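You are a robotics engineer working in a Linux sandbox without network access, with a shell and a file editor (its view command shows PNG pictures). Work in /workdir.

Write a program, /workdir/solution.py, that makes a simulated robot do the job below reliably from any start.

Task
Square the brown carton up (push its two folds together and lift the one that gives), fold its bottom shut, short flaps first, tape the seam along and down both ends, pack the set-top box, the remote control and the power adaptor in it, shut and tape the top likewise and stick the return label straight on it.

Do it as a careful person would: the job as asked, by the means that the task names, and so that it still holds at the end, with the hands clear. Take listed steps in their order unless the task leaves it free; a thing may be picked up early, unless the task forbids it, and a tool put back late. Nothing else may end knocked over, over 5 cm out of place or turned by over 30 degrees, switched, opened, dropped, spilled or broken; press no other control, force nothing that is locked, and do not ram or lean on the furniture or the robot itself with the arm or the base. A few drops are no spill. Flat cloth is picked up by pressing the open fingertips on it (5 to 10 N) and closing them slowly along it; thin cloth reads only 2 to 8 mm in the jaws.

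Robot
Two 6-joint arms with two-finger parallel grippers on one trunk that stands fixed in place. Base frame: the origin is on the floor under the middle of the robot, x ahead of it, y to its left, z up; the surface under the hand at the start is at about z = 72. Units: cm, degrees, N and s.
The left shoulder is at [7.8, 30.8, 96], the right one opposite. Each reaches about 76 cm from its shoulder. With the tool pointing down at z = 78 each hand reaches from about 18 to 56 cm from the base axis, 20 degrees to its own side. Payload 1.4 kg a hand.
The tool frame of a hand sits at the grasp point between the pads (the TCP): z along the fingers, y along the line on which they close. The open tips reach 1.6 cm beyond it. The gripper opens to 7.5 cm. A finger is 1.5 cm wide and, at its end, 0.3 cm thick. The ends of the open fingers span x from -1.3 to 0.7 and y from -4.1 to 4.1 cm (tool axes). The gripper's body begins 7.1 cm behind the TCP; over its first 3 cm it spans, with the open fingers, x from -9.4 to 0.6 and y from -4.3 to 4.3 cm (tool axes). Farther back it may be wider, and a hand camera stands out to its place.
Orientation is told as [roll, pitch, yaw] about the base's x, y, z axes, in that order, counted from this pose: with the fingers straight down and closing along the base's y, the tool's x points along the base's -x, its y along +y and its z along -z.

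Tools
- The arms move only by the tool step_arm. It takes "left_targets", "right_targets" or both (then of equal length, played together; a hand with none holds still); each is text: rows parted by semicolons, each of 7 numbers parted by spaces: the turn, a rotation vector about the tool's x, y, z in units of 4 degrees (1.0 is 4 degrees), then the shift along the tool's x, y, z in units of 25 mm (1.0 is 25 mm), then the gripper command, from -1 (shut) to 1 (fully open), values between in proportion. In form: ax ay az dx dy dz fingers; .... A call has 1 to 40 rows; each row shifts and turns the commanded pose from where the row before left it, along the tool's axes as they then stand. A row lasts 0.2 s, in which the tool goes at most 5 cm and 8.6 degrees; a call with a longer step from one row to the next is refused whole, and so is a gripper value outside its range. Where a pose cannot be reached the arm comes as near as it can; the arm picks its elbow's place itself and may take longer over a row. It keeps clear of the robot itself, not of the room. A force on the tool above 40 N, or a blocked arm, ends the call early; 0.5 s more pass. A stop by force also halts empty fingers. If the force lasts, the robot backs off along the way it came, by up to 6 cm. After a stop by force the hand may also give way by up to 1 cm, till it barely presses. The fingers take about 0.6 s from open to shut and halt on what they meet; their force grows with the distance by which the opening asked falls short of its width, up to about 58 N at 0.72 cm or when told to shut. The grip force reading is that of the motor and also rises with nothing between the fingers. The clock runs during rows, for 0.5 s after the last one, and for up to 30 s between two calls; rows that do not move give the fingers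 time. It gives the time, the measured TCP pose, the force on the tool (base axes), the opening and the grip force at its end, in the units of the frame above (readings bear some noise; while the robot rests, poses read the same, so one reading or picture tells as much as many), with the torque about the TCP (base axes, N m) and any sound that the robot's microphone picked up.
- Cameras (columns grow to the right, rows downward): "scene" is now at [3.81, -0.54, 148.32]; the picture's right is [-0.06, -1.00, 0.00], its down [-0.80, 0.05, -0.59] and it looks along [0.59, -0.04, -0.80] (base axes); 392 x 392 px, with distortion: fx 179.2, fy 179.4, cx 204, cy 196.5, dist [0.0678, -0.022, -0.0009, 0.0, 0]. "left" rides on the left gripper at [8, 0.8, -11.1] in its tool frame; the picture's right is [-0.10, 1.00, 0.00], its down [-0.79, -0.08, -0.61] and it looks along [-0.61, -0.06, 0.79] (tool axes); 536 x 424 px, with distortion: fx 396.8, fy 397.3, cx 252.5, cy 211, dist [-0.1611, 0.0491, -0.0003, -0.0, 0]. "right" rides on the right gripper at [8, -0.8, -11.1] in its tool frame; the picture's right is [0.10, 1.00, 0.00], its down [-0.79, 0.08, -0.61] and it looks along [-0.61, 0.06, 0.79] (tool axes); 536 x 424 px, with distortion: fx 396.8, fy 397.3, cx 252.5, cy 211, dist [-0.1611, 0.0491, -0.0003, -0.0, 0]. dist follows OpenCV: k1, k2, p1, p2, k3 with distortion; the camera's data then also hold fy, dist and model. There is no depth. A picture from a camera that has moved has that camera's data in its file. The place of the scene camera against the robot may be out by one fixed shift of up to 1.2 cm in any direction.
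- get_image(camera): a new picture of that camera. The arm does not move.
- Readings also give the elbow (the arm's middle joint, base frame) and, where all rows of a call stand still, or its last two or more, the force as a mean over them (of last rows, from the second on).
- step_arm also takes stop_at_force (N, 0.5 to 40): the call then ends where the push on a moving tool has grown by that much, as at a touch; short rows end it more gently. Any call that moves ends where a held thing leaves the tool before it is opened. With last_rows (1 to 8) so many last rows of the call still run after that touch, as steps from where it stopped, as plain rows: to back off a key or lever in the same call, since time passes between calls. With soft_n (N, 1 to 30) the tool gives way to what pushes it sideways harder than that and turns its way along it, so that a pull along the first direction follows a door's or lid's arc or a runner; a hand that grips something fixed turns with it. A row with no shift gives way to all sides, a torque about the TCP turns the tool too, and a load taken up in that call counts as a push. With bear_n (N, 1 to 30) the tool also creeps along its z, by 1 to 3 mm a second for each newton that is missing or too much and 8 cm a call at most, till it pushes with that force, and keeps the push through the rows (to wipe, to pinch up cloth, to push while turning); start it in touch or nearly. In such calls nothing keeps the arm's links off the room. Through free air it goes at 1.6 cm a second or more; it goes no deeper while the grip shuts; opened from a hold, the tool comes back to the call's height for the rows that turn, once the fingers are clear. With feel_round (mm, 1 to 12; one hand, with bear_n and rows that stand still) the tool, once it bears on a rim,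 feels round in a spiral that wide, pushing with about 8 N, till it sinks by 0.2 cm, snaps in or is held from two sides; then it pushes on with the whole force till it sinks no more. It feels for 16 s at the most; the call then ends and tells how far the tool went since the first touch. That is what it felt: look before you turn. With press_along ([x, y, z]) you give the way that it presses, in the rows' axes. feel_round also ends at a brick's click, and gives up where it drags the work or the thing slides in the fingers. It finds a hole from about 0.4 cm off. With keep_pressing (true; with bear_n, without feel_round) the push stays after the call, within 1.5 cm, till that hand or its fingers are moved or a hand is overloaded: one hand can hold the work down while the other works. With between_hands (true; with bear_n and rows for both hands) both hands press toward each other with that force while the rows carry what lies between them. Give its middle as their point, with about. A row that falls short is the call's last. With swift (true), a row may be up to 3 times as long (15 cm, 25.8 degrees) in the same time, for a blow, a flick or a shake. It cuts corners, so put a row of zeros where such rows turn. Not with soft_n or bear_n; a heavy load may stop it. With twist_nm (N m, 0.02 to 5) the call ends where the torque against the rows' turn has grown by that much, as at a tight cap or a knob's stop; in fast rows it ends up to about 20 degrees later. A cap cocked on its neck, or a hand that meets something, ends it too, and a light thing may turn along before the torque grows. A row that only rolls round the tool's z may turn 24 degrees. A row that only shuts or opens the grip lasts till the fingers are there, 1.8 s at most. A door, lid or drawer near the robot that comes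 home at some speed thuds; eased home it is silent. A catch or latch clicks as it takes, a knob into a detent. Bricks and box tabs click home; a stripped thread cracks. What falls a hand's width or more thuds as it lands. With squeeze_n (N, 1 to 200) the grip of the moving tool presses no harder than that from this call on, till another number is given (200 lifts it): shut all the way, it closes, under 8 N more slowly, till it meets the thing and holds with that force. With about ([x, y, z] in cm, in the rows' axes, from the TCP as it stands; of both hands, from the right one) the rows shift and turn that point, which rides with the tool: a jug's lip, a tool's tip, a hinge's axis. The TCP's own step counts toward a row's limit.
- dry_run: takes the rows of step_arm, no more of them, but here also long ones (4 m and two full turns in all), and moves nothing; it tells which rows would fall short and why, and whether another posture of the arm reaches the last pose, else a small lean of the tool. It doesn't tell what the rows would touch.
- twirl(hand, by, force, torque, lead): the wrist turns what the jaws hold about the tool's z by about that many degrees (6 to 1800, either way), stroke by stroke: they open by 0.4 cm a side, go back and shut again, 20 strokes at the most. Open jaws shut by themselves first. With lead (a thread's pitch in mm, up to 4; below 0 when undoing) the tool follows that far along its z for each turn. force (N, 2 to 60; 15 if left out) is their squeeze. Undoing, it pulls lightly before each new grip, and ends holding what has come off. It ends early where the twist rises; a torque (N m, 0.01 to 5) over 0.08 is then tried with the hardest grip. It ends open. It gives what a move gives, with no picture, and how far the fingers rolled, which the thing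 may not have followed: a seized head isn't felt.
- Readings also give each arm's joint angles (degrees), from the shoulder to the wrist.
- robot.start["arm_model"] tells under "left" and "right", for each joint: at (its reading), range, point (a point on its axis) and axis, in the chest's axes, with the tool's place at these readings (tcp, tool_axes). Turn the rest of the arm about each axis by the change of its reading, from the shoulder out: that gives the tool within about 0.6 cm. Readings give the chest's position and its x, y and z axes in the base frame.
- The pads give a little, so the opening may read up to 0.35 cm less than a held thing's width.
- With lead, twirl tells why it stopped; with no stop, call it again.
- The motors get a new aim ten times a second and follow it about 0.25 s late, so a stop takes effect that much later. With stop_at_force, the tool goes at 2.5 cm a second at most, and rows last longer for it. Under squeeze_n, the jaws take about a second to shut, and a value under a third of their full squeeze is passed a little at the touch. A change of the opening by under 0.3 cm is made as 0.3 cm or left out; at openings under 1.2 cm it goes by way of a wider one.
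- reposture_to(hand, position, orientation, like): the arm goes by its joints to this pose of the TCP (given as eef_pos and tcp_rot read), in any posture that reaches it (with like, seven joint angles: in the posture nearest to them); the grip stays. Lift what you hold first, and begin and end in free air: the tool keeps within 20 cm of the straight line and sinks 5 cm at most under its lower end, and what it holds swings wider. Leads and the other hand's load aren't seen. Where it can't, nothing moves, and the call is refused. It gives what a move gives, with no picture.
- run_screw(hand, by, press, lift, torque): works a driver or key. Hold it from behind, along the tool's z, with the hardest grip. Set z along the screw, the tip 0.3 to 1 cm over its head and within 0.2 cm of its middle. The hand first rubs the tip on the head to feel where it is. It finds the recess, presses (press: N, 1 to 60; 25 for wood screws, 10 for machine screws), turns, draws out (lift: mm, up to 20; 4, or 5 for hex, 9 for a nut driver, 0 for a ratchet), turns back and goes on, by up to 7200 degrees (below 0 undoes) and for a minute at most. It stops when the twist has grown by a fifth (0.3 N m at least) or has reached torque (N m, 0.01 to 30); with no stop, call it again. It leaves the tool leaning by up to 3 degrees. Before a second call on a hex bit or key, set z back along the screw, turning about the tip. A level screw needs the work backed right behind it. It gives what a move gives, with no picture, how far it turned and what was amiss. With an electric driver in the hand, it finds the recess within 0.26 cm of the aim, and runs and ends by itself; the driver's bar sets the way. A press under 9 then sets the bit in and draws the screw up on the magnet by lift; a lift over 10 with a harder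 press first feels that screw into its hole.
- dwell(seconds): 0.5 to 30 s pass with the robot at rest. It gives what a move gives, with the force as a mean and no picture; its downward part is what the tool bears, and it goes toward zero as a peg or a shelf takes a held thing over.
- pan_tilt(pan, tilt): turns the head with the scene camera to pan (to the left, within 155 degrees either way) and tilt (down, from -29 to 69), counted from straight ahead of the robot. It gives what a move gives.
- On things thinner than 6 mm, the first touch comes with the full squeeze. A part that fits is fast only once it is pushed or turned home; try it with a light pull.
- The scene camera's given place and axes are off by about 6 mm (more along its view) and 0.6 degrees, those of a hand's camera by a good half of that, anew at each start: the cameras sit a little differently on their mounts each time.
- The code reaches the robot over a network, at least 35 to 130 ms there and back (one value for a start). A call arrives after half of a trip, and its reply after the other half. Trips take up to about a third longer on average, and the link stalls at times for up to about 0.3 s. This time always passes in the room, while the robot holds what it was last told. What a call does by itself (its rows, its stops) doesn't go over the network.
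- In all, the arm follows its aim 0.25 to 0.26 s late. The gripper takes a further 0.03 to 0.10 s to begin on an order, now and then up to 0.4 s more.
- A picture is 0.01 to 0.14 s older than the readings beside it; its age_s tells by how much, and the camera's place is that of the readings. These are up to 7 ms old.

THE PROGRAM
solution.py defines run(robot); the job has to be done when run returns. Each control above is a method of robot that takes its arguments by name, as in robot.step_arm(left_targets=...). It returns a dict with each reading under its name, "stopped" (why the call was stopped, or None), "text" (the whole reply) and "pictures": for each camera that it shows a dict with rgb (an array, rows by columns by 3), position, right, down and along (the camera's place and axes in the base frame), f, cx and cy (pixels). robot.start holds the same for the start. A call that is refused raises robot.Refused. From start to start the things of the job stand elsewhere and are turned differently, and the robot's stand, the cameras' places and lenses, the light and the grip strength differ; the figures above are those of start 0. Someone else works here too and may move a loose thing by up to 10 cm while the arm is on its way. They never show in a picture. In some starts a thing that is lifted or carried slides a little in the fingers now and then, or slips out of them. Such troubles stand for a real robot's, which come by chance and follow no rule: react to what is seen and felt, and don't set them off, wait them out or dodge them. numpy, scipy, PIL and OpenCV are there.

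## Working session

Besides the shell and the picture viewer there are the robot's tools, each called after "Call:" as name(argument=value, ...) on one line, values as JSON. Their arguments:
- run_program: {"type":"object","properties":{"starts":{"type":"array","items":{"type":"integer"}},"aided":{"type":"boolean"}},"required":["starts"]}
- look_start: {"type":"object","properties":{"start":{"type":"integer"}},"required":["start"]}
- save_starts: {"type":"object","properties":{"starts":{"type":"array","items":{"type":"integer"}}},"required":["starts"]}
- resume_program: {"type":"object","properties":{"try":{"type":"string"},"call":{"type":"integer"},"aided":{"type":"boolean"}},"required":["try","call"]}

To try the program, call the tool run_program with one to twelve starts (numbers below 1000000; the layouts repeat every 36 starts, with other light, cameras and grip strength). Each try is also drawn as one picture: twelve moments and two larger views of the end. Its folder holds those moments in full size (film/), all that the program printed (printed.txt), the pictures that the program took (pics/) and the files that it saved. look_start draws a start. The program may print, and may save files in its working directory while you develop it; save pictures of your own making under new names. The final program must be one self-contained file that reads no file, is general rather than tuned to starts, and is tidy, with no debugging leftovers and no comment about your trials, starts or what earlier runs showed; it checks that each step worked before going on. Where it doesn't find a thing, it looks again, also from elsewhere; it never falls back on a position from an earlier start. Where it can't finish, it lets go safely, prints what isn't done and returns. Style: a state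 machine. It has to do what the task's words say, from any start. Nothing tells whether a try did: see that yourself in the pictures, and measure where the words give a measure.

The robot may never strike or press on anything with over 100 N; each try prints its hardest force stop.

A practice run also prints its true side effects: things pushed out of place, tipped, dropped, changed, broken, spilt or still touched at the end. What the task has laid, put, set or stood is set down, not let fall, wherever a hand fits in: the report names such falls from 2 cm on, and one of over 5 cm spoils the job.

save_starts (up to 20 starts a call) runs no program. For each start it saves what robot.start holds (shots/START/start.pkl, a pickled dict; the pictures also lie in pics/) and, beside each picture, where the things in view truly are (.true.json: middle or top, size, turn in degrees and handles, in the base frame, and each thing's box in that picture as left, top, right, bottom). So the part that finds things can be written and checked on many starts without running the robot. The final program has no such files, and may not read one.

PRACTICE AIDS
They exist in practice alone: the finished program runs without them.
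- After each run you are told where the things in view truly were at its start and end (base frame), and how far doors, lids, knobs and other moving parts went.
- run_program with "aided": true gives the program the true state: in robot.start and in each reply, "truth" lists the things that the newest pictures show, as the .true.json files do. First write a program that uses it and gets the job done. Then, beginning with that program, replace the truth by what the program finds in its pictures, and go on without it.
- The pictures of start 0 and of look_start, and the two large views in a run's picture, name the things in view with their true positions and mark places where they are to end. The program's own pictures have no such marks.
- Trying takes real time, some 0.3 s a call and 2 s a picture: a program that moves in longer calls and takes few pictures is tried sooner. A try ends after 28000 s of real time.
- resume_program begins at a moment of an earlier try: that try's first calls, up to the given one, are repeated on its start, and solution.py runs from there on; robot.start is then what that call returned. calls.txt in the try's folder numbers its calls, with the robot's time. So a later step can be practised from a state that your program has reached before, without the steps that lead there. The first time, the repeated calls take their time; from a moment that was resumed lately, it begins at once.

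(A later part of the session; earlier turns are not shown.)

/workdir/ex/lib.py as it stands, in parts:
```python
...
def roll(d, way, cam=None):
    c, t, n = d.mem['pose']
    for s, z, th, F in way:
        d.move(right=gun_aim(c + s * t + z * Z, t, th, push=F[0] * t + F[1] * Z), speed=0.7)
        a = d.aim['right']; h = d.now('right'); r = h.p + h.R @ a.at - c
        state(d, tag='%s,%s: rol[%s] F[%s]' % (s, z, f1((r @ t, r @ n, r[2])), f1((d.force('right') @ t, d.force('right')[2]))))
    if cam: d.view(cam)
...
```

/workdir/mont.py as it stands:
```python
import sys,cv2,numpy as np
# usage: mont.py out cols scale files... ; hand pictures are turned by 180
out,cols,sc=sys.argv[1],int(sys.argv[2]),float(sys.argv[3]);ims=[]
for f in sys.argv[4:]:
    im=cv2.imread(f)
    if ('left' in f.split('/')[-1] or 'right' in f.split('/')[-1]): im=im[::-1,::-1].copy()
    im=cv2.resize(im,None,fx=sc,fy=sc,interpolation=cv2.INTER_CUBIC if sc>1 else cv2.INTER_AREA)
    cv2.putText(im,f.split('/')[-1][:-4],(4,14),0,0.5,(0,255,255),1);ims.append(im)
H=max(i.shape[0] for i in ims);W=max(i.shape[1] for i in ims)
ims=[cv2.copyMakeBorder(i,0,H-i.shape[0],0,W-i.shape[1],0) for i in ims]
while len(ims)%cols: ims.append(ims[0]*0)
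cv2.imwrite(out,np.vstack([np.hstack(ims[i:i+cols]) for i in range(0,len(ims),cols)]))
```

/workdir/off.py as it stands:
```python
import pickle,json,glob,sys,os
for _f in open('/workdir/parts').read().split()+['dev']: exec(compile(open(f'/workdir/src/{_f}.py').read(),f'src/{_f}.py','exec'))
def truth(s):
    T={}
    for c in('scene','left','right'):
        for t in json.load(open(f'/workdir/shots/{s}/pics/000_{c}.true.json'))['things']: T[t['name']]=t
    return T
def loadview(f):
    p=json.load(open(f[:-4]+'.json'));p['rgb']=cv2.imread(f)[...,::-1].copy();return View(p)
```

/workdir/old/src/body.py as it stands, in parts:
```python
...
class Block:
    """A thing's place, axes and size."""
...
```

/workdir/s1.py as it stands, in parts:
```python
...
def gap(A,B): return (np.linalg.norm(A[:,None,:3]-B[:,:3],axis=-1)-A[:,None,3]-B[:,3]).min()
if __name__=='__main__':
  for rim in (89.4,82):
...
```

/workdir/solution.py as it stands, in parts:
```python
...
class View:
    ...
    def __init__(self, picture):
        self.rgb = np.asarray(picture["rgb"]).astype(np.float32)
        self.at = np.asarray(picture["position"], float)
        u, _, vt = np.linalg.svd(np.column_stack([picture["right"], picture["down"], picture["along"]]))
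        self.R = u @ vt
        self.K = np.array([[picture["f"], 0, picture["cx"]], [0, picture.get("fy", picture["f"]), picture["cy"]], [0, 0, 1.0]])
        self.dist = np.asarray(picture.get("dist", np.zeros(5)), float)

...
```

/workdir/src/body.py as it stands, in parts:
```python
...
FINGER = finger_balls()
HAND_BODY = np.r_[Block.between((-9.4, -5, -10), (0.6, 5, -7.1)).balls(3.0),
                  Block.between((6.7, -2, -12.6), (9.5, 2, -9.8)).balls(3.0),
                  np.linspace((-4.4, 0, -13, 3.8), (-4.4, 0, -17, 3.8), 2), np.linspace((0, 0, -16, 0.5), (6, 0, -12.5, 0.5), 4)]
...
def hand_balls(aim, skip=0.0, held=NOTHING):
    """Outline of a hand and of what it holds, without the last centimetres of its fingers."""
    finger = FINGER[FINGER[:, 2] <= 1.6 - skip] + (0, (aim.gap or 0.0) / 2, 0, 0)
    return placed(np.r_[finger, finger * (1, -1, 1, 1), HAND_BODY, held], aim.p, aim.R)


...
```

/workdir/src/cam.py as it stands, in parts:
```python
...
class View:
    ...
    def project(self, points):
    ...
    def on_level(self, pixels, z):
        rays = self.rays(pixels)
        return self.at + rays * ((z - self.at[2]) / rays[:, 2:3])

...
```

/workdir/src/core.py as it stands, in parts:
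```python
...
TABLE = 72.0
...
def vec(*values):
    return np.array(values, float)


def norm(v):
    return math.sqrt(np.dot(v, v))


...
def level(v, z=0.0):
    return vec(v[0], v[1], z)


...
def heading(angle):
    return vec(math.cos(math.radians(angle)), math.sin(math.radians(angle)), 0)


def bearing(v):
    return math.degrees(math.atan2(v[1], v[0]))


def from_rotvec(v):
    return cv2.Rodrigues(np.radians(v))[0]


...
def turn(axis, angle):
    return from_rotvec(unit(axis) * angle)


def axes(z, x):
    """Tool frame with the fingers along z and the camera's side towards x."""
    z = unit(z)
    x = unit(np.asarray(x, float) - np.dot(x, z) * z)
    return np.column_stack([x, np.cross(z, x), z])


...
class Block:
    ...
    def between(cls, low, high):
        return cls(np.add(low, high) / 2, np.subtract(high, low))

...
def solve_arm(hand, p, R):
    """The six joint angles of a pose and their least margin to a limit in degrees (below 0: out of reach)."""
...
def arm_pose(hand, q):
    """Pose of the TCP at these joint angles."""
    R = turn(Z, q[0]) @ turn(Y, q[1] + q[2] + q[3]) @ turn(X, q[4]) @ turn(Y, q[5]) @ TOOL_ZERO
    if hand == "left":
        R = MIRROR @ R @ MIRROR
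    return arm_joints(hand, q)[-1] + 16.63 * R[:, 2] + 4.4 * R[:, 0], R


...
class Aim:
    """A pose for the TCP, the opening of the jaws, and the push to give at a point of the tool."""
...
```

Call:
run_program(starts=[14,22,25,13], aided=true)

```text
start 14: the program ran to its end; ended at 59 s after 37 calls; force stops 0; side effects: none; picture: runs/039_start14/film.png
truly, at the start (base frame, cm): brown carton middle [41.0, -13.4, 72.2], turned -88.0 degrees; set-top box middle [30.5, 11.8, 73.4], turned 117.0 degrees; brown carton inside top [36.8, -13.5, 79.8], turned -88.0 degrees; remote control middle [44.9, 20.1, 73.0], turned 17.0 degrees; power adaptor middle [47.5, 6.9, 73.5], turned 150.0 degrees; return label middle [62.3, 10.9, 79.5], turned -73.0 degrees; brown carton front bottom flap middle [32.3, -13.7, 72.2], turned to 0.0 degrees (shut 90.0, open 0.0); brown carton left bottom flap middle [32.6, -10.2, 72.8], turned to 0.0 degrees (shut 90.0, open 0.0); brown carton left wall middle [40.8, -9.9, 72.8], turned to 2.0 degrees (shut 90.0, open 0.0); brown carton back bottom flap middle [32.9, -28.7, 73.1], turned to 0.0 degrees (shut 90.0, open 0.0); brown carton back wall middle [41.6, -28.4, 73.1], turned to 178.0 degrees (shut 90.0, open 0.0); brown carton front top flap middle [49.6, -13.0, 72.2], turned to 0.0 degrees (shut 90.0, open 0.0); brown carton left top flap middle [49.1, -9.5, 72.8], turned to 0.0 degrees (shut 90.0, open 0.0); brown carton back top flap middle [50.2, -28.0, 73.1], turned to 0.0 degrees (shut 90.0, open 0.0); blue tape gun middle [51.7, -46.1, 74.9], turned -2.0 degrees; label feeder middle [65.4, 11.8, 75.7], turned -73.0 degrees
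truly, at the end (base frame, cm): set-top box middle [30.5, 11.8, 73.4], turned 117.0 degrees; brown carton inside top [36.8, -13.5, 79.8], turned -88.0 degrees; remote control middle [44.9, 20.1, 73.0], turned 17.0 degrees; power adaptor middle [47.5, 6.9, 73.5], turned 150.0 degrees; return label middle [62.3, 10.9, 79.5], turned -73.0 degrees; brown carton right bottom flap middle [33.5, -32.2, 72.4], turned to -0.0 degrees (shut 90.0, open 0.0); brown carton back bottom flap middle [32.9, -28.7, 73.1], turned to 0.0 degrees (shut 90.0, open 0.0); brown carton right wall middle [41.7, -31.9, 72.4], turned to 2.0 degrees (shut 90.0, open 0.0); brown carton back wall middle [41.6, -28.4, 73.1], turned to 178.0 degrees (shut 90.0, open 0.0); blue tape gun middle [51.7, -46.1, 74.9], turned -2.0 degrees; brown carton right top flap middle [49.9, -31.5, 72.4], turned to -0.0 degrees (shut 90.0, open 0.0); brown carton back top flap middle [50.2, -28.0, 73.1], turned to 0.0 degrees (shut 90.0, open 0.0); brown carton front bottom flap middle [32.3, -13.7, 72.2], turned to 0.0 degrees (shut 90.0, open 0.0)
truly, parts that move: brown carton front bottom flap turns from 90 (shut) to 0 (open) degrees: 0 at the start, 0 to 0 on the way, 0 at the end; brown carton left bottom flap turns from 90 (shut) to 0 (open) degrees: 0 at the start, 0 to 0 on the way, 0 at the end; brown carton left wall turns from 90 (shut) to 0 (open) degrees: 2 at the start, 2 to 2 on the way, 2 at the end; brown carton back bottom flap turns from 90 (shut) to 0 (open) degrees: 0 at the start, 0 to 0 on the way, 0 at the end; brown carton back wall turns from 90 (shut) to 0 (open) degrees: 178 at the start, 178 to 178 on the way, 178 at the end; brown carton front top flap turns from 90 (shut) to 0 (open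) degrees: 0 at the start, 0 to 0 on the way, 0 at the end; brown carton left top flap turns from 90 (shut) to 0 (open) degrees: 0 at the start, 0 to 0 on the way, 0 at the end; brown carton back top flap turns from 90 (shut) to 0 (open) degrees: 0 at the start, 0 to 0 on the way, 0 at the end
left 60 456
right 60 114

start 22: the program ran to its end; ended at 57 s after 37 calls; force stops 0; side effects: none; picture: runs/039_start22/film.png
truly, at the start (base frame, cm): brown carton middle [44.1, -27.8, 72.2], turned -67.0 degrees; set-top box middle [34.5, -5.8, 73.4], turned 5.0 degrees; brown carton inside top [40.2, -29.4, 79.8], turned -67.0 degrees; remote control middle [34.2, 5.1, 73.0], turned 175.0 degrees; power adaptor middle [44.1, -5.8, 73.5], turned -91.0 degrees; return label middle [59.7, -3.9, 79.5], turned -108.0 degrees; brown carton front bottom flap middle [36.1, -31.1, 72.2], turned to 0.0 degrees (shut 90.0, open 0.0); brown carton left bottom flap middle [35.1, -27.7, 72.8], turned to 0.0 degrees (shut 90.0, open 0.0); brown carton back bottom flap middle [41.9, -44.9, 73.1], turned to 0.0 degrees (shut 90.0, open 0.0); brown carton left wall middle [42.7, -24.5, 72.8], turned to 2.0 degrees (shut 90.0, open 0.0); brown carton back wall middle [49.8, -41.6, 73.1], turned to 178.0 degrees (shut 90.0, open 0.0); brown carton left top flap middle [50.4, -21.4, 72.8], turned to 0.0 degrees (shut 90.0, open 0.0); brown carton front top flap middle [52.1, -24.5, 72.2], turned to 0.0 degrees (shut 90.0, open 0.0); brown carton back top flap middle [57.8, -38.3, 73.1], turned to 0.0 degrees (shut 90.0, open 0.0); blue tape gun middle [53.0, -58.3, 74.9], turned 9.0 degrees; label feeder middle [62.8, -4.9, 75.7], turned -108.0 degrees
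truly, at the end (base frame, cm): brown carton middle [44.1, -27.8, 72.2], turned -67.0 degrees; set-top box middle [34.5, -5.8, 73.4], turned 5.0 degrees; brown carton inside top [40.2, -29.4, 79.8], turned -67.0 degrees; remote control middle [34.2, 5.1, 73.0], turned 175.0 degrees; power adaptor middle [44.1, -5.8, 73.5], turned -91.0 degrees; return label middle [59.7, -3.9, 79.5], turned -108.0 degrees; brown carton back bottom flap middle [41.9, -44.9, 73.1], turned to 0.0 degrees (shut 90.0, open 0.0); brown carton front bottom flap middle [36.1, -31.1, 72.2], turned to 0.0 degrees (shut 90.0, open 0.0); brown carton left bottom flap middle [35.1, -27.7, 72.8], turned to 0.0 degrees (shut 90.0, open 0.0); brown carton back wall middle [49.8, -41.6, 73.1], turned to 178.0 degrees (shut 90.0, open 0.0); blue tape gun middle [53.0, -58.3, 74.9], turned 9.0 degrees; brown carton left wall middle [42.7, -24.5, 72.8], turned to 2.0 degrees (shut 90.0, open 0.0); brown carton back top flap middle [57.8, -38.3, 73.1], turned to 0.0 degrees (shut 90.0, open 0.0)
truly, parts that move: brown carton front bottom flap turns from 90 (shut) to 0 (open) degrees: 0 at the start, 0 to 0 on the way, 0 at the end; brown carton left bottom flap turns from 90 (shut) to 0 (open) degrees: 0 at the start, 0 to 0 on the way, 0 at the end; brown carton back bottom flap turns from 90 (shut) to 0 (open) degrees: 0 at the start, 0 to 0 on the way, 0 at the end; brown carton left wall turns from 90 (shut) to 0 (open) degrees: 2 at the start, 2 to 2 on the way, 2 at the end; brown carton back wall turns from 90 (shut) to 0 (open) degrees: 178 at the start, 178 to 178 on the way, 178 at the end; brown carton left top flap turns from 90 (shut) to 0 (open) degrees: 0 at the start, 0 to 0 on the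 way, 0 at the end; brown carton front top flap turns from 90 (shut) to 0 (open) degrees: 0 at the start, 0 to 0 on the way, 0 at the end; brown carton back top flap turns from 90 (shut) to 0 (open) degrees: 0 at the start, 0 to 0 on the way, 0 at the end
left 39 2999
right 60 126

start 25: the program ran to its end; ended at 57 s after 37 calls; force stops 0; side effects: none; picture: runs/039_start25/film.png
truly, at the start (base frame, cm): brown carton middle [50.3, -9.9, 72.2], turned -79.0 degrees; set-top box middle [47.8, 10.9, 73.4], turned 116.0 degrees; brown carton inside top [46.2, -10.7, 79.8], turned -79.0 degrees; remote control middle [46.2, 22.4, 73.0], turned -160.0 degrees; power adaptor middle [69.9, -10.1, 73.5], turned -78.0 degrees; return label middle [59.5, 13.8, 79.5], turned -106.0 degrees; brown carton front bottom flap middle [41.9, -11.5, 72.2], turned to 0.0 degrees (shut 90.0, open 0.0); brown carton left bottom flap middle [41.6, -8.0, 72.8], turned to 0.0 degrees (shut 90.0, open 0.0); brown carton back bottom flap middle [44.8, -26.3, 73.1], turned to 0.0 degrees (shut 90.0, open 0.0); brown carton left wall middle [49.6, -6.4, 72.8], turned to 2.0 degrees (shut 90.0, open 0.0); brown carton back wall middle [53.2, -24.6, 73.1], turned to 178.0 degrees (shut 90.0, open 0.0); brown carton left top flap middle [57.7, -4.8, 72.8], turned to 0.0 degrees (shut 90.0, open 0.0); brown carton front top flap middle [58.8, -8.2, 72.2], turned to 0.0 degrees (shut 90.0, open 0.0); brown carton back top flap middle [61.7, -22.9, 73.1], turned to 0.0 degrees (shut 90.0, open 0.0)
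truly, at the end (base frame, cm): brown carton middle [50.3, -9.9, 72.2], turned -79.0 degrees; set-top box middle [47.8, 10.9, 73.4], turned 116.0 degrees; brown carton inside top [46.2, -10.7, 79.8], turned -79.0 degrees; remote control middle [46.2, 22.4, 73.0], turned -160.0 degrees; power adaptor middle [69.9, -10.1, 73.5], turned -78.0 degrees; return label middle [59.5, 13.8, 79.5], turned -106.0 degrees; brown carton right bottom flap middle [45.8, -29.6, 72.4], turned to -0.0 degrees (shut 90.0, open 0.0); brown carton back bottom flap middle [44.8, -26.3, 73.1], turned to 0.0 degrees (shut 90.0, open 0.0)
truly, parts that move: brown carton front bottom flap turns from 90 (shut) to 0 (open) degrees: 0 at the start, 0 to 0 on the way, 0 at the end; brown carton left bottom flap turns from 90 (shut) to 0 (open) degrees: 0 at the start, 0 to 0 on the way, 0 at the end; brown carton back bottom flap turns from 90 (shut) to 0 (open) degrees: 0 at the start, 0 to 0 on the way, 0 at the end; brown carton left wall turns from 90 (shut) to 0 (open) degrees: 2 at the start, 2 to 2 on the way, 2 at the end; brown carton back wall turns from 90 (shut) to 0 (open) degrees: 178 at the start, 178 to 178 on the way, 178 at the end; brown carton left top flap turns from 90 (shut) to 0 (open) degrees: 0 at the start, 0 to 0 on the way, 0 at the end; brown carton front top flap turns from 90 (shut) to 0 (open) degrees: 0 at the start, 0 to 0 on the way, 0 at the end; brown carton back top flap turns from 90 (shut) to 0 (open) degrees: 0 at the start, 0 to 0 on the way, 0 at the end
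left 60 537
right 60 125

start 13: the program ran to its end; ended at 57 s after 37 calls; force stops 0; side effects: none; picture: runs/039_start13/film.png
truly, at the start (base frame, cm): brown carton middle [37.3, -15.0, 72.2], turned -112.0 degrees; set-top box middle [26.5, 10.0, 73.4], turned -70.0 degrees; brown carton inside top [33.4, -13.4, 79.8], turned -112.0 degrees; remote control middle [42.4, 15.8, 73.0], turned 12.0 degrees; power adaptor middle [44.0, 4.6, 73.5], turned -119.0 degrees; return label middle [53.3, 4.2, 79.5], turned -101.0 degrees; brown carton left bottom flap middle [31.0, -8.6, 72.8], turned to 0.0 degrees (shut 90.0, open 0.0); brown carton front bottom flap middle [29.3, -11.7, 72.2], turned to 0.0 degrees (shut 90.0, open 0.0); brown carton left wall middle [38.6, -11.7, 72.8], turned to 2.0 degrees (shut 90.0, open 0.0); brown carton back bottom flap middle [23.6, -25.6, 73.1], turned to 0.0 degrees (shut 90.0, open 0.0); brown carton back wall middle [31.6, -28.8, 73.1], turned to 178.0 degrees (shut 90.0, open 0.0); brown carton left top flap middle [46.3, -14.8, 72.8], turned to 0.0 degrees (shut 90.0, open 0.0); brown carton front top flap middle [45.3, -18.2, 72.2], turned to 0.0 degrees (shut 90.0, open 0.0); brown carton back top flap middle [39.6, -32.1, 73.1], turned to 0.0 degrees (shut 90.0, open 0.0); label feeder middle [56.5, 3.5, 75.7], turned -101.0 degrees
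truly, at the end (base frame, cm): set-top box middle [26.5, 10.0, 73.4], turned -70.0 degrees; brown carton inside top [33.4, -13.4, 79.8], turned -112.0 degrees; remote control middle [42.4, 15.8, 73.0], turned 12.0 degrees; power adaptor middle [44.0, 4.6, 73.5], turned -119.0 degrees; return label middle [53.3, 4.2, 79.5], turned -101.0 degrees; brown carton right wall middle [30.3, -32.1, 72.4], turned to 2.0 degrees (shut 90.0, open 0.0); blue tape gun middle [44.0, -51.6, 74.9], turned 14.0 degrees; brown carton right top flap middle [37.9, -35.2, 72.4], turned to -0.0 degrees (shut 90.0, open 0.0); brown carton back wall middle [31.6, -28.8, 73.1], turned to 178.0 degrees (shut 90.0, open 0.0); brown carton back top flap middle [39.6, -32.1, 73.1], turned to 0.0 degrees (shut 90.0, open 0.0); brown carton back bottom flap middle [23.6, -25.6, 73.1], turned to 0.0 degrees (shut 90.0, open 0.0)
truly, parts that move: brown carton left bottom flap turns from 90 (shut) to 0 (open) degrees: 0 at the start, 0 to 0 on the way, 0 at the end; brown carton front bottom flap turns from 90 (shut) to 0 (open) degrees: 0 at the start, 0 to 0 on the way, 0 at the end; brown carton left wall turns from 90 (shut) to 0 (open) degrees: 2 at the start, 2 to 2 on the way, 2 at the end; brown carton back bottom flap turns from 90 (shut) to 0 (open) degrees: 0 at the start, 0 to 0 on the way, 0 at the end; brown carton back wall turns from 90 (shut) to 0 (open) degrees: 178 at the start, 178 to 178 on the way, 178 at the end; brown carton left top flap turns from 90 (shut) to 0 (open) degrees: 0 at the start, 0 to 0 on the way, 0 at the end; brown carton front top flap turns from 90 (shut) to 0 (open) degrees: 0 at the start, 0 to 0 on the way, 0 at the end; brown carton back top flap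 turns from 90 (shut) to 0 (open) degrees: 0 at the start, 0 to 0 on the way, 0 at the end
left 60 483
right 60 139
```

```bash
cd /workdir; python mont.py v/a.png 6 0.55 $(ls runs/039_start22/pics/*.png | grep -v 000_)
```

```text
(no output)
```

View /workdir/v/a.png

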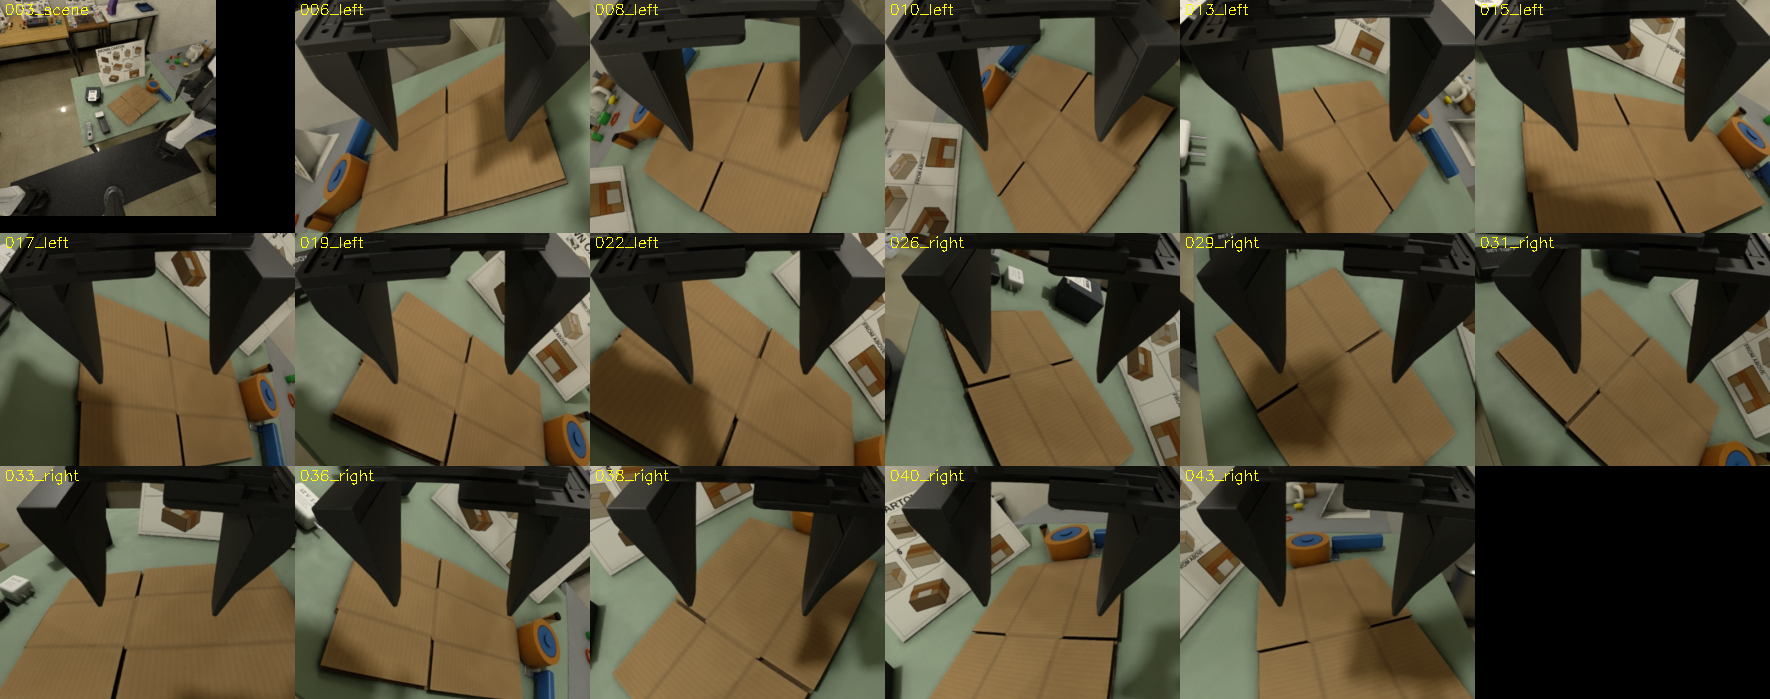

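```bash
cd /workdir; cat > /tmp/a.py <<'E'
from off import *
rows={}
for s in range(36):
    T=truth(s)
    for cam in ('scene','left','right'):
        v=loadview(f'shots/{s}/pics/000_{cam}.png'); im=cv2.GaussianBlur(v.rgb,(0,0),1)+2
        a=np.log(im[...,0]/im[...,1]);b=np.log(im[...,2]/im[...,1])
        H,W=a.shape;P=v.on_level(np.mgrid[0:H,0:W][::-1].reshape(2,-1).T,72).reshape(H,W,3)
        core=(P[...,0]>38)&(P[...,0]<75)&(P[...,1]>-56)&(P[...,1]<11)&(im[...,1]>50)
        if core.sum()<500: continue
        h=cv2.GaussianBlur(np.histogram(a[core],np.arange(-.6,1,.01))[0].astype(np.float32),(0,0),1.5).ravel()
        pk=[i for i in range(1,len(h)-1) if h[i]>=h[i-1] and h[i]>h[i+1] and h[i]>0.12*h.max()]
        a0=-.595+.01*pk[0];m=core&(abs(a-a0)<.03);tab=np.median(im[m],0);tab=tab*np.percentile(im[m][:,1],75)/tab[1]
        rows.setdefault('table '+cam,[]).append((a0,np.median(b[m]),tab[1]/100))
        if cam!='scene': continue
        def at(n,p):
            u=v.project(p).round().astype(int)
            c=im[u[1],u[0]]/tab; rows.setdefault(n,[]).append((np.log(c[0]/c[1]),np.log(c[2]/c[1]),c[1]))
        vis={t['name'] for t in json.load(open(f'shots/{s}/pics/000_scene.true.json'))['things']}
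        for n in('set-top box','remote control','power adaptor','return label','brown carton left bottom flap','blue tape gun'):
            if n in vis:
                t=T[n];p=vec(*t['centre'])+Z*t.get('size',[0,0,0])[2]/2
                if 'gun' in n: G=turn(Z,t['yaw']);at('roll',p+G@vec(3.3,5,-.4));at('handle',p+G@vec(-9,-1.7,-1))
                else: at(n,p)
        if 'label feeder' in vis: t=T['label feeder'];at('feeder',vec(*t['centre'])+turn(Z,t['yaw'])@vec(0,4,3.7))
        at('floor',vec(45,42,72))
for k,r in rows.items(): print(k.ljust(30),len(r),*[np.percentile(r,q,axis=0) for q in (0,15,50,85,100)])
E
python - < /tmp/a.py
```

```text
table scene                    36 [-0.12 -0.28  1.27] [-0.09 -0.25  1.38] [-0.07 -0.2   1.51] [-0.03 -0.17  1.63] [ 0.01 -0.13  1.8 ]
set-top box                    36 [0.07 0.04 0.1 ] [0.1  0.12 0.58] [0.1  0.14 0.68] [0.11 0.15 0.77] [0.15 0.16 0.83]
remote control                 36 [0.03 0.03 0.1 ] [0.07 0.12 0.88] [0.08 0.14 0.97] [0.09 0.16 1.07] [0.18 0.18 1.14]
power adaptor                  36 [0.04 0.08 0.11] [0.08 0.12 1.36] [0.09 0.13 1.43] [0.1  0.15 1.51] [0.26 0.16 1.57]
return label                   36 [ 0.01 -0.08  0.07] [0.08 0.12 1.43] [0.1  0.14 1.51] [0.11 0.15 1.57] [0.22 0.17 1.64]
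brown carton left bottom flap  36 [ 0.3  -0.3   0.66] [ 0.31 -0.29  0.71] [ 0.32 -0.27  0.74] [ 0.32 -0.25  0.77] [ 0.33 -0.23  0.81]
roll                           20 [-0.43 -1.06  0.06] [-0.02 -0.51  0.12] [0.26 0.01 0.45] [0.47 0.34 0.57] [0.57 0.56 0.58]
handle                         20 [-0.42  0.01  0.11] [-0.22  0.03  0.25] [-0.11  0.18  0.59] [0.1  0.41 0.73] [0.14 0.56 0.8 ]
floor                          36 [ 0.14 -0.1   0.79] [ 0.14 -0.06  0.82] [ 0.15 -0.05  0.88] [ 0.16 -0.03  0.91] [ 0.17 -0.    0.96]
table left                     32 [-0.12 -0.27  1.14] [-0.08 -0.24  1.33] [-0.07 -0.2   1.5 ] [-0.03 -0.17  1.6 ] [-0.01 -0.13  1.78]
table right                    36 [-0.13 -0.27  1.31] [-0.09 -0.24  1.38] [-0.06 -0.21  1.48] [-0.03 -0.18  1.71] [ 0.02 -0.11  1.96]
feeder                         14 [ 0.   -0.    0.06] [0.02 0.06 0.46] [0.05 0.15 0.56] [0.07 0.18 0.68] [0.15 0.18 0.89]
```

```bash
cd /workdir; cat > src/cam.py <<'E'


# ---------------------------------------------------------------- pictures

def ramp(value, low, high):
    return np.clip((value - low) / (high - low), 0, 1)


class View:
    """A picture freed of distortion, with its camera. The columns of R are its right, its down and the line of sight."""

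    def __init__(self, picture):
        self.at = np.asarray(picture["position"], float)
        u, _, vt = np.linalg.svd(np.column_stack([picture["right"], picture["down"], picture["along"]]))
        self.R = u @ vt
        self.focal, self.middle = vec(picture["f"], picture.get("fy", picture["f"])), vec(picture["cx"], picture["cy"])
        K = np.r_[np.c_[np.diag(self.focal), self.middle], [Z]]
        rgb = np.asarray(picture["rgb"], np.float32)
        maps = cv2.initUndistortRectifyMap(K, vec(*picture.get("dist", np.zeros(5))), None, K, rgb.shape[1::-1], cv2.CV_32FC1)
        self.rgb = np.maximum(cv2.remap(rgb, *maps, cv2.INTER_CUBIC), 0)
        self.open = cv2.remap(np.ones(rgb.shape[:2], np.float32), *maps, cv2.INTER_LINEAR) > 0.99

    def local(self, points):
        return (points - self.at) @ self.R

    def pixels(self, local):
        return local[..., :2] / np.maximum(local[..., 2:], 0.5) * self.focal + self.middle

    def project(self, points):
        return self.pixels(self.local(points))

    def rays(self, pixels):
        """Lines of sight in the camera's own axes."""
        return np.concatenate([(pixels - self.middle) / self.focal, np.ones_like(pixels[..., :1])], -1)

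    def on_level(self, pixels, z):
        rays = self.rays(np.asarray(pixels, float)) @ self.R.T
        return self.at + rays * (z - self.at[2]) / np.minimum(rays[..., 2:], -1e-3)

    def shape(self, pixel_groups):
        """Mask of the convex hulls of groups of pixels."""
        mask = np.zeros(self.open.shape, np.uint8)
        for pixels in pixel_groups:
            cv2.fillConvexPoly(mask, cv2.convexHull(np.round(16 * pixels.reshape(-1, 2)).astype(np.int32)), 1, shift=4)
        return mask > 0

    def hide(self, ball_groups, pad):
        """Takes what lies behind these bodies out of the picture."""
        ring, groups = np.array([heading(a)[:2] for a in range(0, 360, 45)]), []
        for balls in ball_groups:
            local = self.local(balls[:, :3])
            ahead = local[:, 2] > 1.5
            if ahead.any():
                radius = (balls[ahead, 3] + pad) * self.focal[0] / local[ahead, 2]
                groups.append(self.pixels(local[ahead])[:, None] + radius[:, None, None] * ring)
        self.open = self.open & ~self.shape(groups)

    def table_colour(self):
        """The colour of the lit table top: the greenest that is common where the table must be."""
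        rows, cols = np.indices(self.open.shape)
        spot = self.on_level(np.stack([cols, rows], -1), TABLE)
        rgb = cv2.GaussianBlur(self.rgb, (0, 0), 1) + 1
        colours = rgb[self.open & (rgb[..., 1] > 50) & (np.abs(spot[..., :2] - (56, -22)) < (20, 34)).all(-1)]
        if len(colours) < 300:
            return None
        redness = np.log(colours[:, 0] / colours[:, 1])
        steps = np.arange(-0.5, 0.5, 0.01)
        counts = np.array([(np.abs(redness - step) < 0.025).sum() for step in steps])
        first = int(np.argmax(counts > 0.2 * counts.max()))
        colours = colours[np.abs(redness - steps[first + counts[first:first + 8].argmax()]) < 0.03]
        return np.median(colours[colours[:, 1] >= np.median(colours[:, 1])], 0)

    def balance(self, table_colour):
        """Works out the colour measures, in which the lit table is a neutral 1."""
        self.rgb = self.rgb / table_colour.astype(np.float32)
        r, g, b = np.moveaxis(cv2.GaussianBlur(self.rgb, (0, 0), 0.5), -1, 0)
        self.light, self.warm = (r + g + b) / 3, r - b
        self.warmth, self.pinkness = (r - b) / (r + b + 0.12), (r + b - 2 * g) / (2 * g + 0.12)


def sample(image, pixels):
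    pixels = pixels.astype(np.float32)
    return cv2.remap(image.astype(np.float32), pixels[..., 0], pixels[..., 1], cv2.INTER_LINEAR)


class Look:
    """How a kind of thing shows in a view: how like it each pixel is, and a measure that steps at its edge."""

    def __init__(self, view, likeness, contrast):
        self.view, self.likeness, self.contrast = view, likeness.astype(np.float32), contrast
        self.votes = np.where(view.open, 2 * self.likeness - 1, 0).astype(np.float32)

    def cover(self, faces):
        return self.view.shape(self.view.project(faces))

    def score(self, faces):
        return float(self.votes[self.cover(faces)].sum())

    def agreement(self, faces):
        """Which share of an outline is in sight, and how well it is filled by the thing and only just."""
        inside = self.cover(faces)
        width = 2 * max(2, round(0.08 * math.sqrt(inside.sum()))) + 1
        ring = (cv2.dilate(inside.astype(np.uint8), np.ones((width, width))) > 0) & ~inside & self.view.open
        seen = inside & self.view.open
        filled = self.likeness[seen].sum() / (seen.sum() + self.likeness[ring].sum() + 1)
        return seen.sum() / (inside.sum() + 1), float(filled)

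    def edges(self, faces, reach, shares):
        """For points on the outline of faces (camera axes): which are usable, their normals and the edge's pixels."""
        view = self.view
        points = edge_points(faces, shares)
        pixels = view.pixels(points)
        along = view.pixels(points + 0.01 * (np.roll(faces, -1, 1) - faces)[:, :, None]) - pixels
        normals = along[..., ::-1] * (1, -1) / (np.linalg.norm(along, axis=-1, keepdims=True) + 1e-9)
        inward = view.pixels(points + 0.01 * (faces.mean(1)[:, None, None] - points)) - pixels
        normals *= -np.sign((normals * inward).sum(-1, keepdims=True))
        pixels, normals = pixels.reshape(-1, 2), normals.reshape(-1, 2)
        usable = ~pierces(view.rays(pixels + 0.3 * normals), faces) & (points[..., 2].ravel() > 3)
        offsets = np.arange(-reach - 3, reach + 3.1, 0.5)
        lines = pixels[:, None] + offsets[:, None] * normals[:, None]
        like, contrast, seen = (sample(image, lines) for image in (self.likeness, self.contrast, view.open))
        window = lambda image, a, b: sum(image[:, 6 + k:len(offsets) - 6 + k] for k in range(a, b + 1)) / (b - a + 1)
        step = np.maximum(window(contrast, -3, -1) - window(contrast, 1, 3), 0)
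        gate = ramp(window(like, -6, -2) - window(like, 2, 6), 0.15, 0.6) * (window(seen, -6, 6) > 0.99)
        strength = step * gate / (1 + (offsets[6:-6] / reach) ** 2)
        peak = strength.argmax(1)
        near = np.abs(np.arange(strength.shape[1]) - peak[:, None]) <= 3
        found = (near * step ** 3 * offsets[6:-6]).sum(1) / ((near * step ** 3).sum(1) + 1e-12)
        usable &= (gate[np.arange(len(peak)), peak] > 0.5) & (strength.max(1) > 0.01) & (seen[:, len(offsets) // 2] > 0.99)
        return usable, normals[usable], (pixels + found[:, None] * normals)[usable]


def edge_points(faces, shares):
    return faces[:, :, None] + shares[:, None] * (np.roll(faces, -1, 1) - faces)[:, :, None]


def pierces(rays, faces):
    """Whether rays from the origin go through any of the parallelograms."""
    frames = np.stack([faces[:, 0], faces[:, 1] - faces[:, 0], faces[:, 3] - faces[:, 0]], -1)
    k = np.einsum("fij,nj->nfi", np.linalg.pinv(frames), rays)
    return ((k[..., 1:] > 0) & (k[..., 1:] < k[..., :1])).all(-1).any(1)


def fit_edges(looks, model, spread, reaches, noise, start=None):
    """Fits numbers, each about 0 with its spread, so that the outlines of model(numbers) lie on the looks' edges.

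    The model gives faces in each camera's axes. Reach and noise are in cm at the thing. Returns the numbers,
    how uncertain they still are, and for each look how many edge points agree."""
    spread, shares = np.asarray(spread, float), np.linspace(0.06, 0.94, 9)
    x = np.zeros(len(spread)) if start is None else start / spread
    for reach in reaches:
        faces = model(x * spread)
        scales = [look.view.focal[0] / np.median(f[..., 2]) for look, f in zip(looks, faces)]
        edges = [look.edges(f, max(2, round(reach * scale)), shares) for look, f, scale in zip(looks, faces, scales)]

        def misses(x):
            return [((look.view.pixels(edge_points(f, shares).reshape(-1, 3)[usable]) - target) * normals).sum(1) / scale
                    for look, f, scale, (usable, normals, target) in zip(looks, model(x * spread), scales, edges)]

        parts = misses(x)
        miss = np.concatenate(parts)
        slope = np.array([np.concatenate(misses(x + 1e-3 * e)) - miss for e in np.eye(len(x))]).T / 1e-3
        share = np.concatenate([np.full(len(part), 8 / max(len(part), 20)) for part in parts]) / noise ** 2
        step = np.zeros(len(x))
        for width in (2 * reach, reach / 2, reach / 4, reach / 5):
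            weight = share / (1 + ((miss + slope @ step) / width) ** 2) ** 2
            normal = slope.T @ (weight[:, None] * slope) + np.eye(len(x))
            step = -np.linalg.solve(normal, slope.T @ (weight * miss) + x)
        x = x + step
    return x * spread, np.sqrt(np.diag(np.linalg.inv(normal))) * spread, [int((np.abs(m) < 0.35).sum()) for m in misses(x)]


PLAN_CORNER, PLAN_STEP, PLAN_SHAPE = vec(100, 45, 0), 0.4, (220, 320)


def plan_spots(z):
    """The places that the pixels of a plan of the table stand for."""
    rows, cols = np.indices(PLAN_SHAPE)
    return level(PLAN_CORNER, z) - PLAN_STEP * (rows[..., None] * X + cols[..., None] * Y)


def plan(view, image, z):
    return sample(image, view.project(plan_spots(z)))


def match_plan(layers, yaws, allowed=1.0):
    """Where patterns fit plans best: middle, yaw and score. A layer is a plan and a function of the thing's x and y."""
    rows, cols = -PLAN_STEP * (np.indices((121, 121)) - 60)
    best = (None, None, -np.inf)
    for yaw in yaws:
        c, s = heading(yaw)[:2]
        score = sum(cv2.filter2D(image, -1, pattern(c * rows + s * cols, c * cols - s * rows).astype(np.float32),
                                 borderType=cv2.BORDER_CONSTANT) for image, pattern in layers) * allowed * PLAN_STEP ** 2
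        row, col = np.unravel_index(score.argmax(), score.shape)
        if score[row, col] > best[2]:
            best = (PLAN_CORNER - PLAN_STEP * vec(row, col, 0), float(yaw), float(score[row, col]))
    return best


def rectangle(length, width, x0=0.0, y0=0.0):
    return lambda x, y: ramp(length / 2 - np.abs(x - x0), -0.2, 0.2) * ramp(width / 2 - np.abs(y - y0), -0.2, 0.2)


def card_look(view):
    return Look(view, ramp(view.warmth, 0.12, 0.19), view.warm)
E
cat >> src/body.py <<'E'


def hand_parts(aim):
    """The two fingers and the body of a hand, each a group of balls with a convex outline."""
    balls, n = hand_balls(aim), len(FINGER)
    return [balls[:n], balls[n:2 * n], balls[2 * n:2 * n + len(PALM)], balls[2 * n + len(PALM):]]
E
python - <<'E'
s=open('/workdir/src/body.py').read()
s=s.replace("""HAND_BODY = np.r_[Block.between((-9.4, -5, -10), (0.6, 5, -7.1)).balls(3.0),
                  Block.between((6.7""","""PALM = Block.between((-9.4, -5, -10), (0.6, 5, -7.1)).balls(3.0)
HAND_BODY = np.r_[PALM, Block.between((6.7""")
open('/workdir/src/body.py','w').write(s)
E
cat > cal.py <<'E'
from off import *
def flat_faces(c,yaw,p=(12.4,72.4,72.8,12.4,73.3,-11,26)):
    q=lambda u0,u1,w,z0,z1:[(u0,-w,z0),(u1,-w,z1),(u1,w,z1),(u0,w,z0)]
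    F=np.array([q(p[5],4,p[0],p[1],p[2]),q(4,p[6],p[3],p[4],p[4])])-(7.5,0,0)
    return level(c)+F@turn(Z,yaw).T
def load(f):
    D=pickle.load(open(f,'rb'));V=[View(D['scene'])]+[View(l[2]) for l in D['looks']]
    for v,l in zip(V[1:],D['looks']): v.hide(hand_parts(Aim(*l[1],7.5))[:3],0.35)
    names=['scene']+[l[0] for l in D['looks']];cols=[v.table_colour() for v in V]
    for v,n in zip(V,names): v.balance(np.median([c for c,m in zip(cols,names) if m==n and c is not None],0))
    t=D['T']['brown carton left wall'];u=np.cross(vec(*t['axis']),-Z);yaw=bearing(np.cross(Z,vec(*t['axis']))*1)
    t=D['T']['brown carton inside'];u=heading(t['yaw']);c=level(t['top'])+4.2*np.cross(Z,u)+7.5*u
    return D,V,c,t['yaw']
def draw(V,faces,out='v/a.png',cols=4,sc=.7,reach=6):
    ims=[]
    for v,f in zip(V,faces):
        im=np.clip(v.rgb[...,::-1]*150*(0.5+0.5*v.open[...,None]),0,255).astype(np.uint8).copy()
        for q in v.pixels(f): cv2.polylines(im,[np.round(q*16).astype(np.int32)],True,(0,255,255),1,cv2.LINE_AA,4)
        for p in card_look(v).edges(f,reach,np.linspace(.06,.94,9))[2]: cv2.circle(im,tuple(np.round(p).astype(int)),2,(255,0,0),-1)
        ims.append(cv2.resize(im[::-1,::-1],(int(536*sc),int(424*sc)),interpolation=cv2.INTER_AREA))
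    while len(ims)%cols: ims.append(ims[0]*0)
    cv2.imwrite(out,np.vstack([np.hstack(ims[i:i+cols]) for i in range(0,len(ims),cols)]))
if __name__=='__main__':
  for s in (13,25,22,14):
    D,V,c0,yaw0=load(f'runs/039_start{s}/c.pkl');L=[card_look(v) for v in V]
    t=time.time();c,yaw,sc=match_plan([(plan(V[0],L[0].votes,73),rectangle(37,24.8))],np.arange(-180,0,3.));print(s,c,yaw,sc,'true',c0,yaw0,time.time()-t)
    Q=[solve_arm(l[0],*l[1])[0] for l in D['looks']]
    M=[(l[1][1].T@(v.at-l[1][0]),l[1][1].T@v.R) for l,v in zip(D['looks'],V[1:])]
    def model(x):
        F=flat_faces(c+level(x),yaw+x[2]);out=[(F-V[0].at-x[3:6])@V[0].R@from_rotvec(x[6:9])]
        for l,q,m in zip(D['looks'],Q,M):
            k=9 if l[0]=='left' else 21;p,R=arm_pose(l[0],q+x[k:k+6]);out.append((F-p-R@(m[0]+x[k+6:k+9]))@R@m[1]@from_rotvec(x[k+9:k+12]))
        return out
    arm=[.7,1,1,1.5,1.5,1.5,.2,.2,.2,.25,.25,.25]
    t=time.time();x,sd,n=fit_edges(L,model,[2,2,3,.4,.4,.5,.4,.4,.4]+arm*2,(4,4,3,2,1.2,.8,.6,.6),.15)
    print(' err',c+level(x)-c0,'%.1f'%(yaw+x[2]-yaw0),'cam',x[3:9],'%.1fs'%(time.time()-t),n);print(' L',x[9:21],'\n R',x[21:]);print(' sd',sd[:15])
  draw(V[1:13],model(x)[1:13])
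E
python cal.py
```

```text
Traceback (most recent call last):
  File "/workdir/cal.py", line 25, in <module>
    D,V,c0,yaw0=load(f'runs/039_start{s}/c.pkl');L=[card_look(v) for v in V]
                ~~~~^^^^^^^^^^^^^^^^^^^^^^^^^^^^
  File "/workdir/cal.py", line 11, in load
    t=D['T']['brown carton left wall'];u=np.cross(vec(*t['axis']),-Z);yaw=bearing(np.cross(Z,vec(*t['axis']))*1)
      ~~~~~~^^^^^^^^^^^^^^^^^^^^^^^^^^
KeyError: 'brown carton left wall'
```

View /workdir/v/a.png

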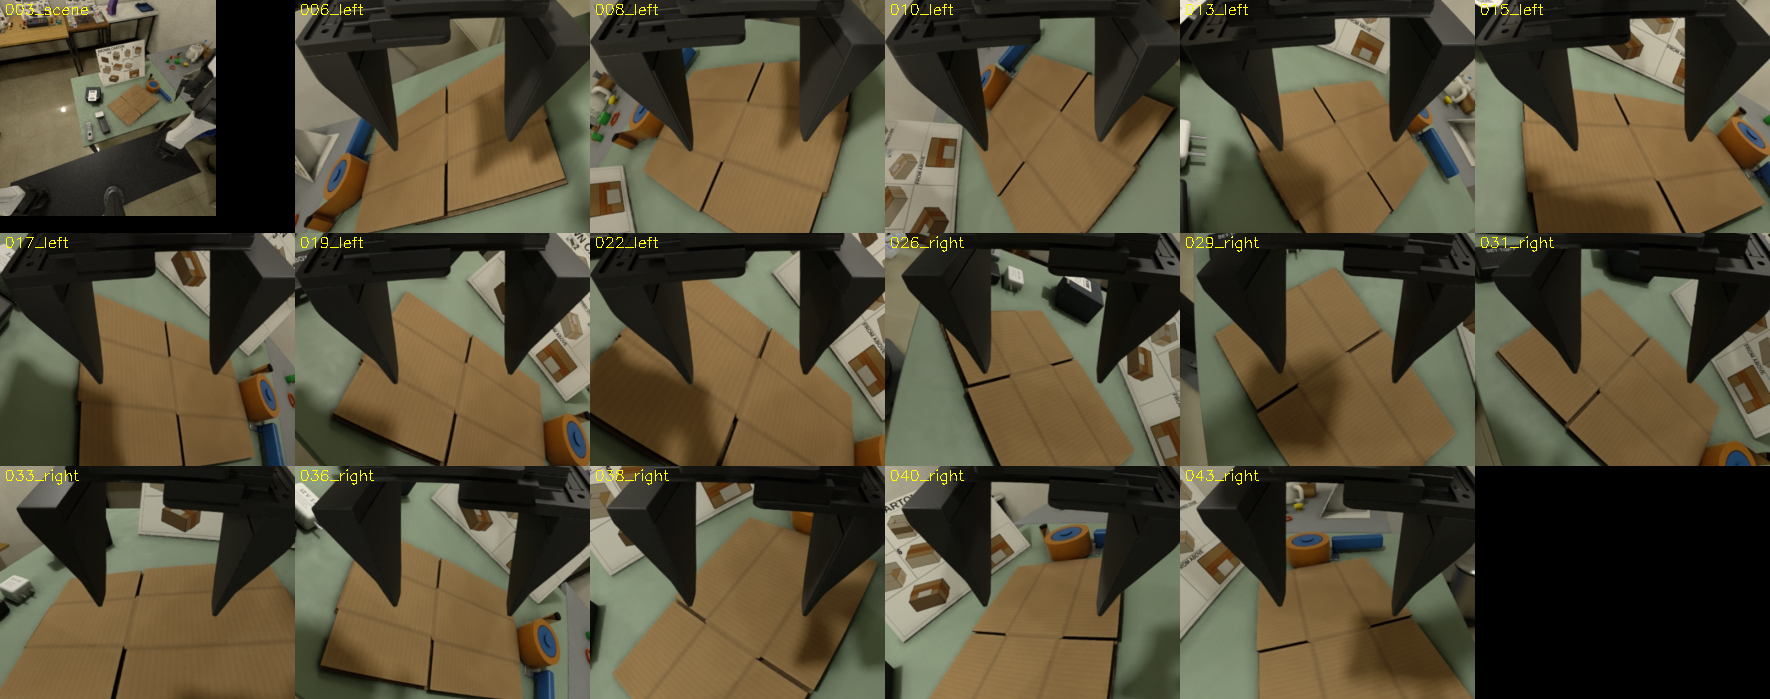

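```bash
cd /workdir; rm v/a.png; sed -i "/t=D\['T'\]\['brown carton left wall'\]/d" cal.py; python cal.py
```

```text
13 [ 34.4 -22.2   0. ] -111.0 826.0439453125 true [ 34.48 -21.93   0.  ] -112.0 0.2639617919921875
 err [-1.16 -0.12  0.  ] -0.1 cam [-0.37  0.03  0.04 -0.38  0.17  0.05] 0.7s [38, 23, 28, 26, 29, 34, 30, 36, 17, 31, 20, 18, 27, 23, 17, 14, 16]
 L [-1.28  0.62  1.11  4.31 -0.17  1.1  -0.18  0.03 -0.04 -0.14 -0.   -0.06] 
 R [ 0.03  0.22  0.72  1.21  1.57 -0.31 -0.36  0.06 -0.15 -0.49  0.01 -0.02]
 sd [0.16 0.19 0.46 0.34 0.34 0.42 0.24 0.26 0.36 0.21 0.34 0.53 0.43 0.17 0.53]
25 [ 51.6 -17.4   0. ] -78.0 860.0712890625 true [ 51.75 -17.26   0.  ] -79.0 0.24856233596801758
 err [1.17 0.11 0.  ] 0.3 cam [ 0.3   0.06  0.14  0.35 -0.18  0.03] 0.7s [49, 29, 25, 22, 28, 34, 31, 27, 30, 28, 31, 33, 23, 33, 28, 26, 30]
 L [-0.87  0.54 -0.5  -1.65 -1.26  0.15 -0.42 -0.36 -0.05 -0.34 -0.29 -0.09] 
 R [ 0.51  0.47 -1.16 -2.31  1.54  0.21 -0.09 -0.12 -0.01 -0.06 -0.15 -0.06]
 sd [0.14 0.22 0.36 0.32 0.34 0.4  0.23 0.23 0.34 0.18 0.33 0.61 0.43 0.16 0.43]
22 [ 46.8 -35.    0. ] -66.0 878.7704467773438 true [ 47.   -34.66   0.  ] -67.0 0.2329730987548828
 err [-0.49  0.02  0.  ] 0.1 cam [-0.2   0.06  0.08 -0.16  0.05  0.05] 0.7s [45, 28, 28, 26, 29, 18, 18, 28, 19, 29, 32, 34, 15, 25, 27, 26, 24]
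 L [-0.39  0.37  1.4   2.99  1.96 -0.2  -0.36  0.07  0.2   0.1   0.05  0.01] 
 R [ 0.09 -0.62  0.64  0.21  0.04  0.95 -0.12  0.03 -0.15 -0.27  0.    0.03]
 sd [0.15 0.23 0.32 0.33 0.35 0.41 0.24 0.24 0.33 0.18 0.34 0.73 0.56 0.19 0.46]
14 [ 41.2 -19.4   0. ] -87.0 876.3784790039062 true [ 41.26 -20.85   0.  ] -88.0 0.2673187255859375
 err [-0.63 -0.05  0.  ] 0.5 cam [-0.28 -0.34 -0.06 -0.21  0.6  -0.19] 0.7s [45, 24, 32, 23, 28, 28, 28, 29, 33, 24, 23, 18, 23, 21, 18, 14, 17]
 L [-0.68  0.21  0.89  1.36 -1.65 -0.78 -0.08  0.14 -0.12 -0.09  0.09  0.03] 
 R [-0.44 -0.29  0.91  0.27  0.43  0.37 -0.05  0.21 -0.05 -0.05  0.17  0.06]
 sd [0.13 0.19 0.35 0.31 0.34 0.4  0.23 0.25 0.32 0.2  0.28 0.39 0.31 0.2  0.49]
```

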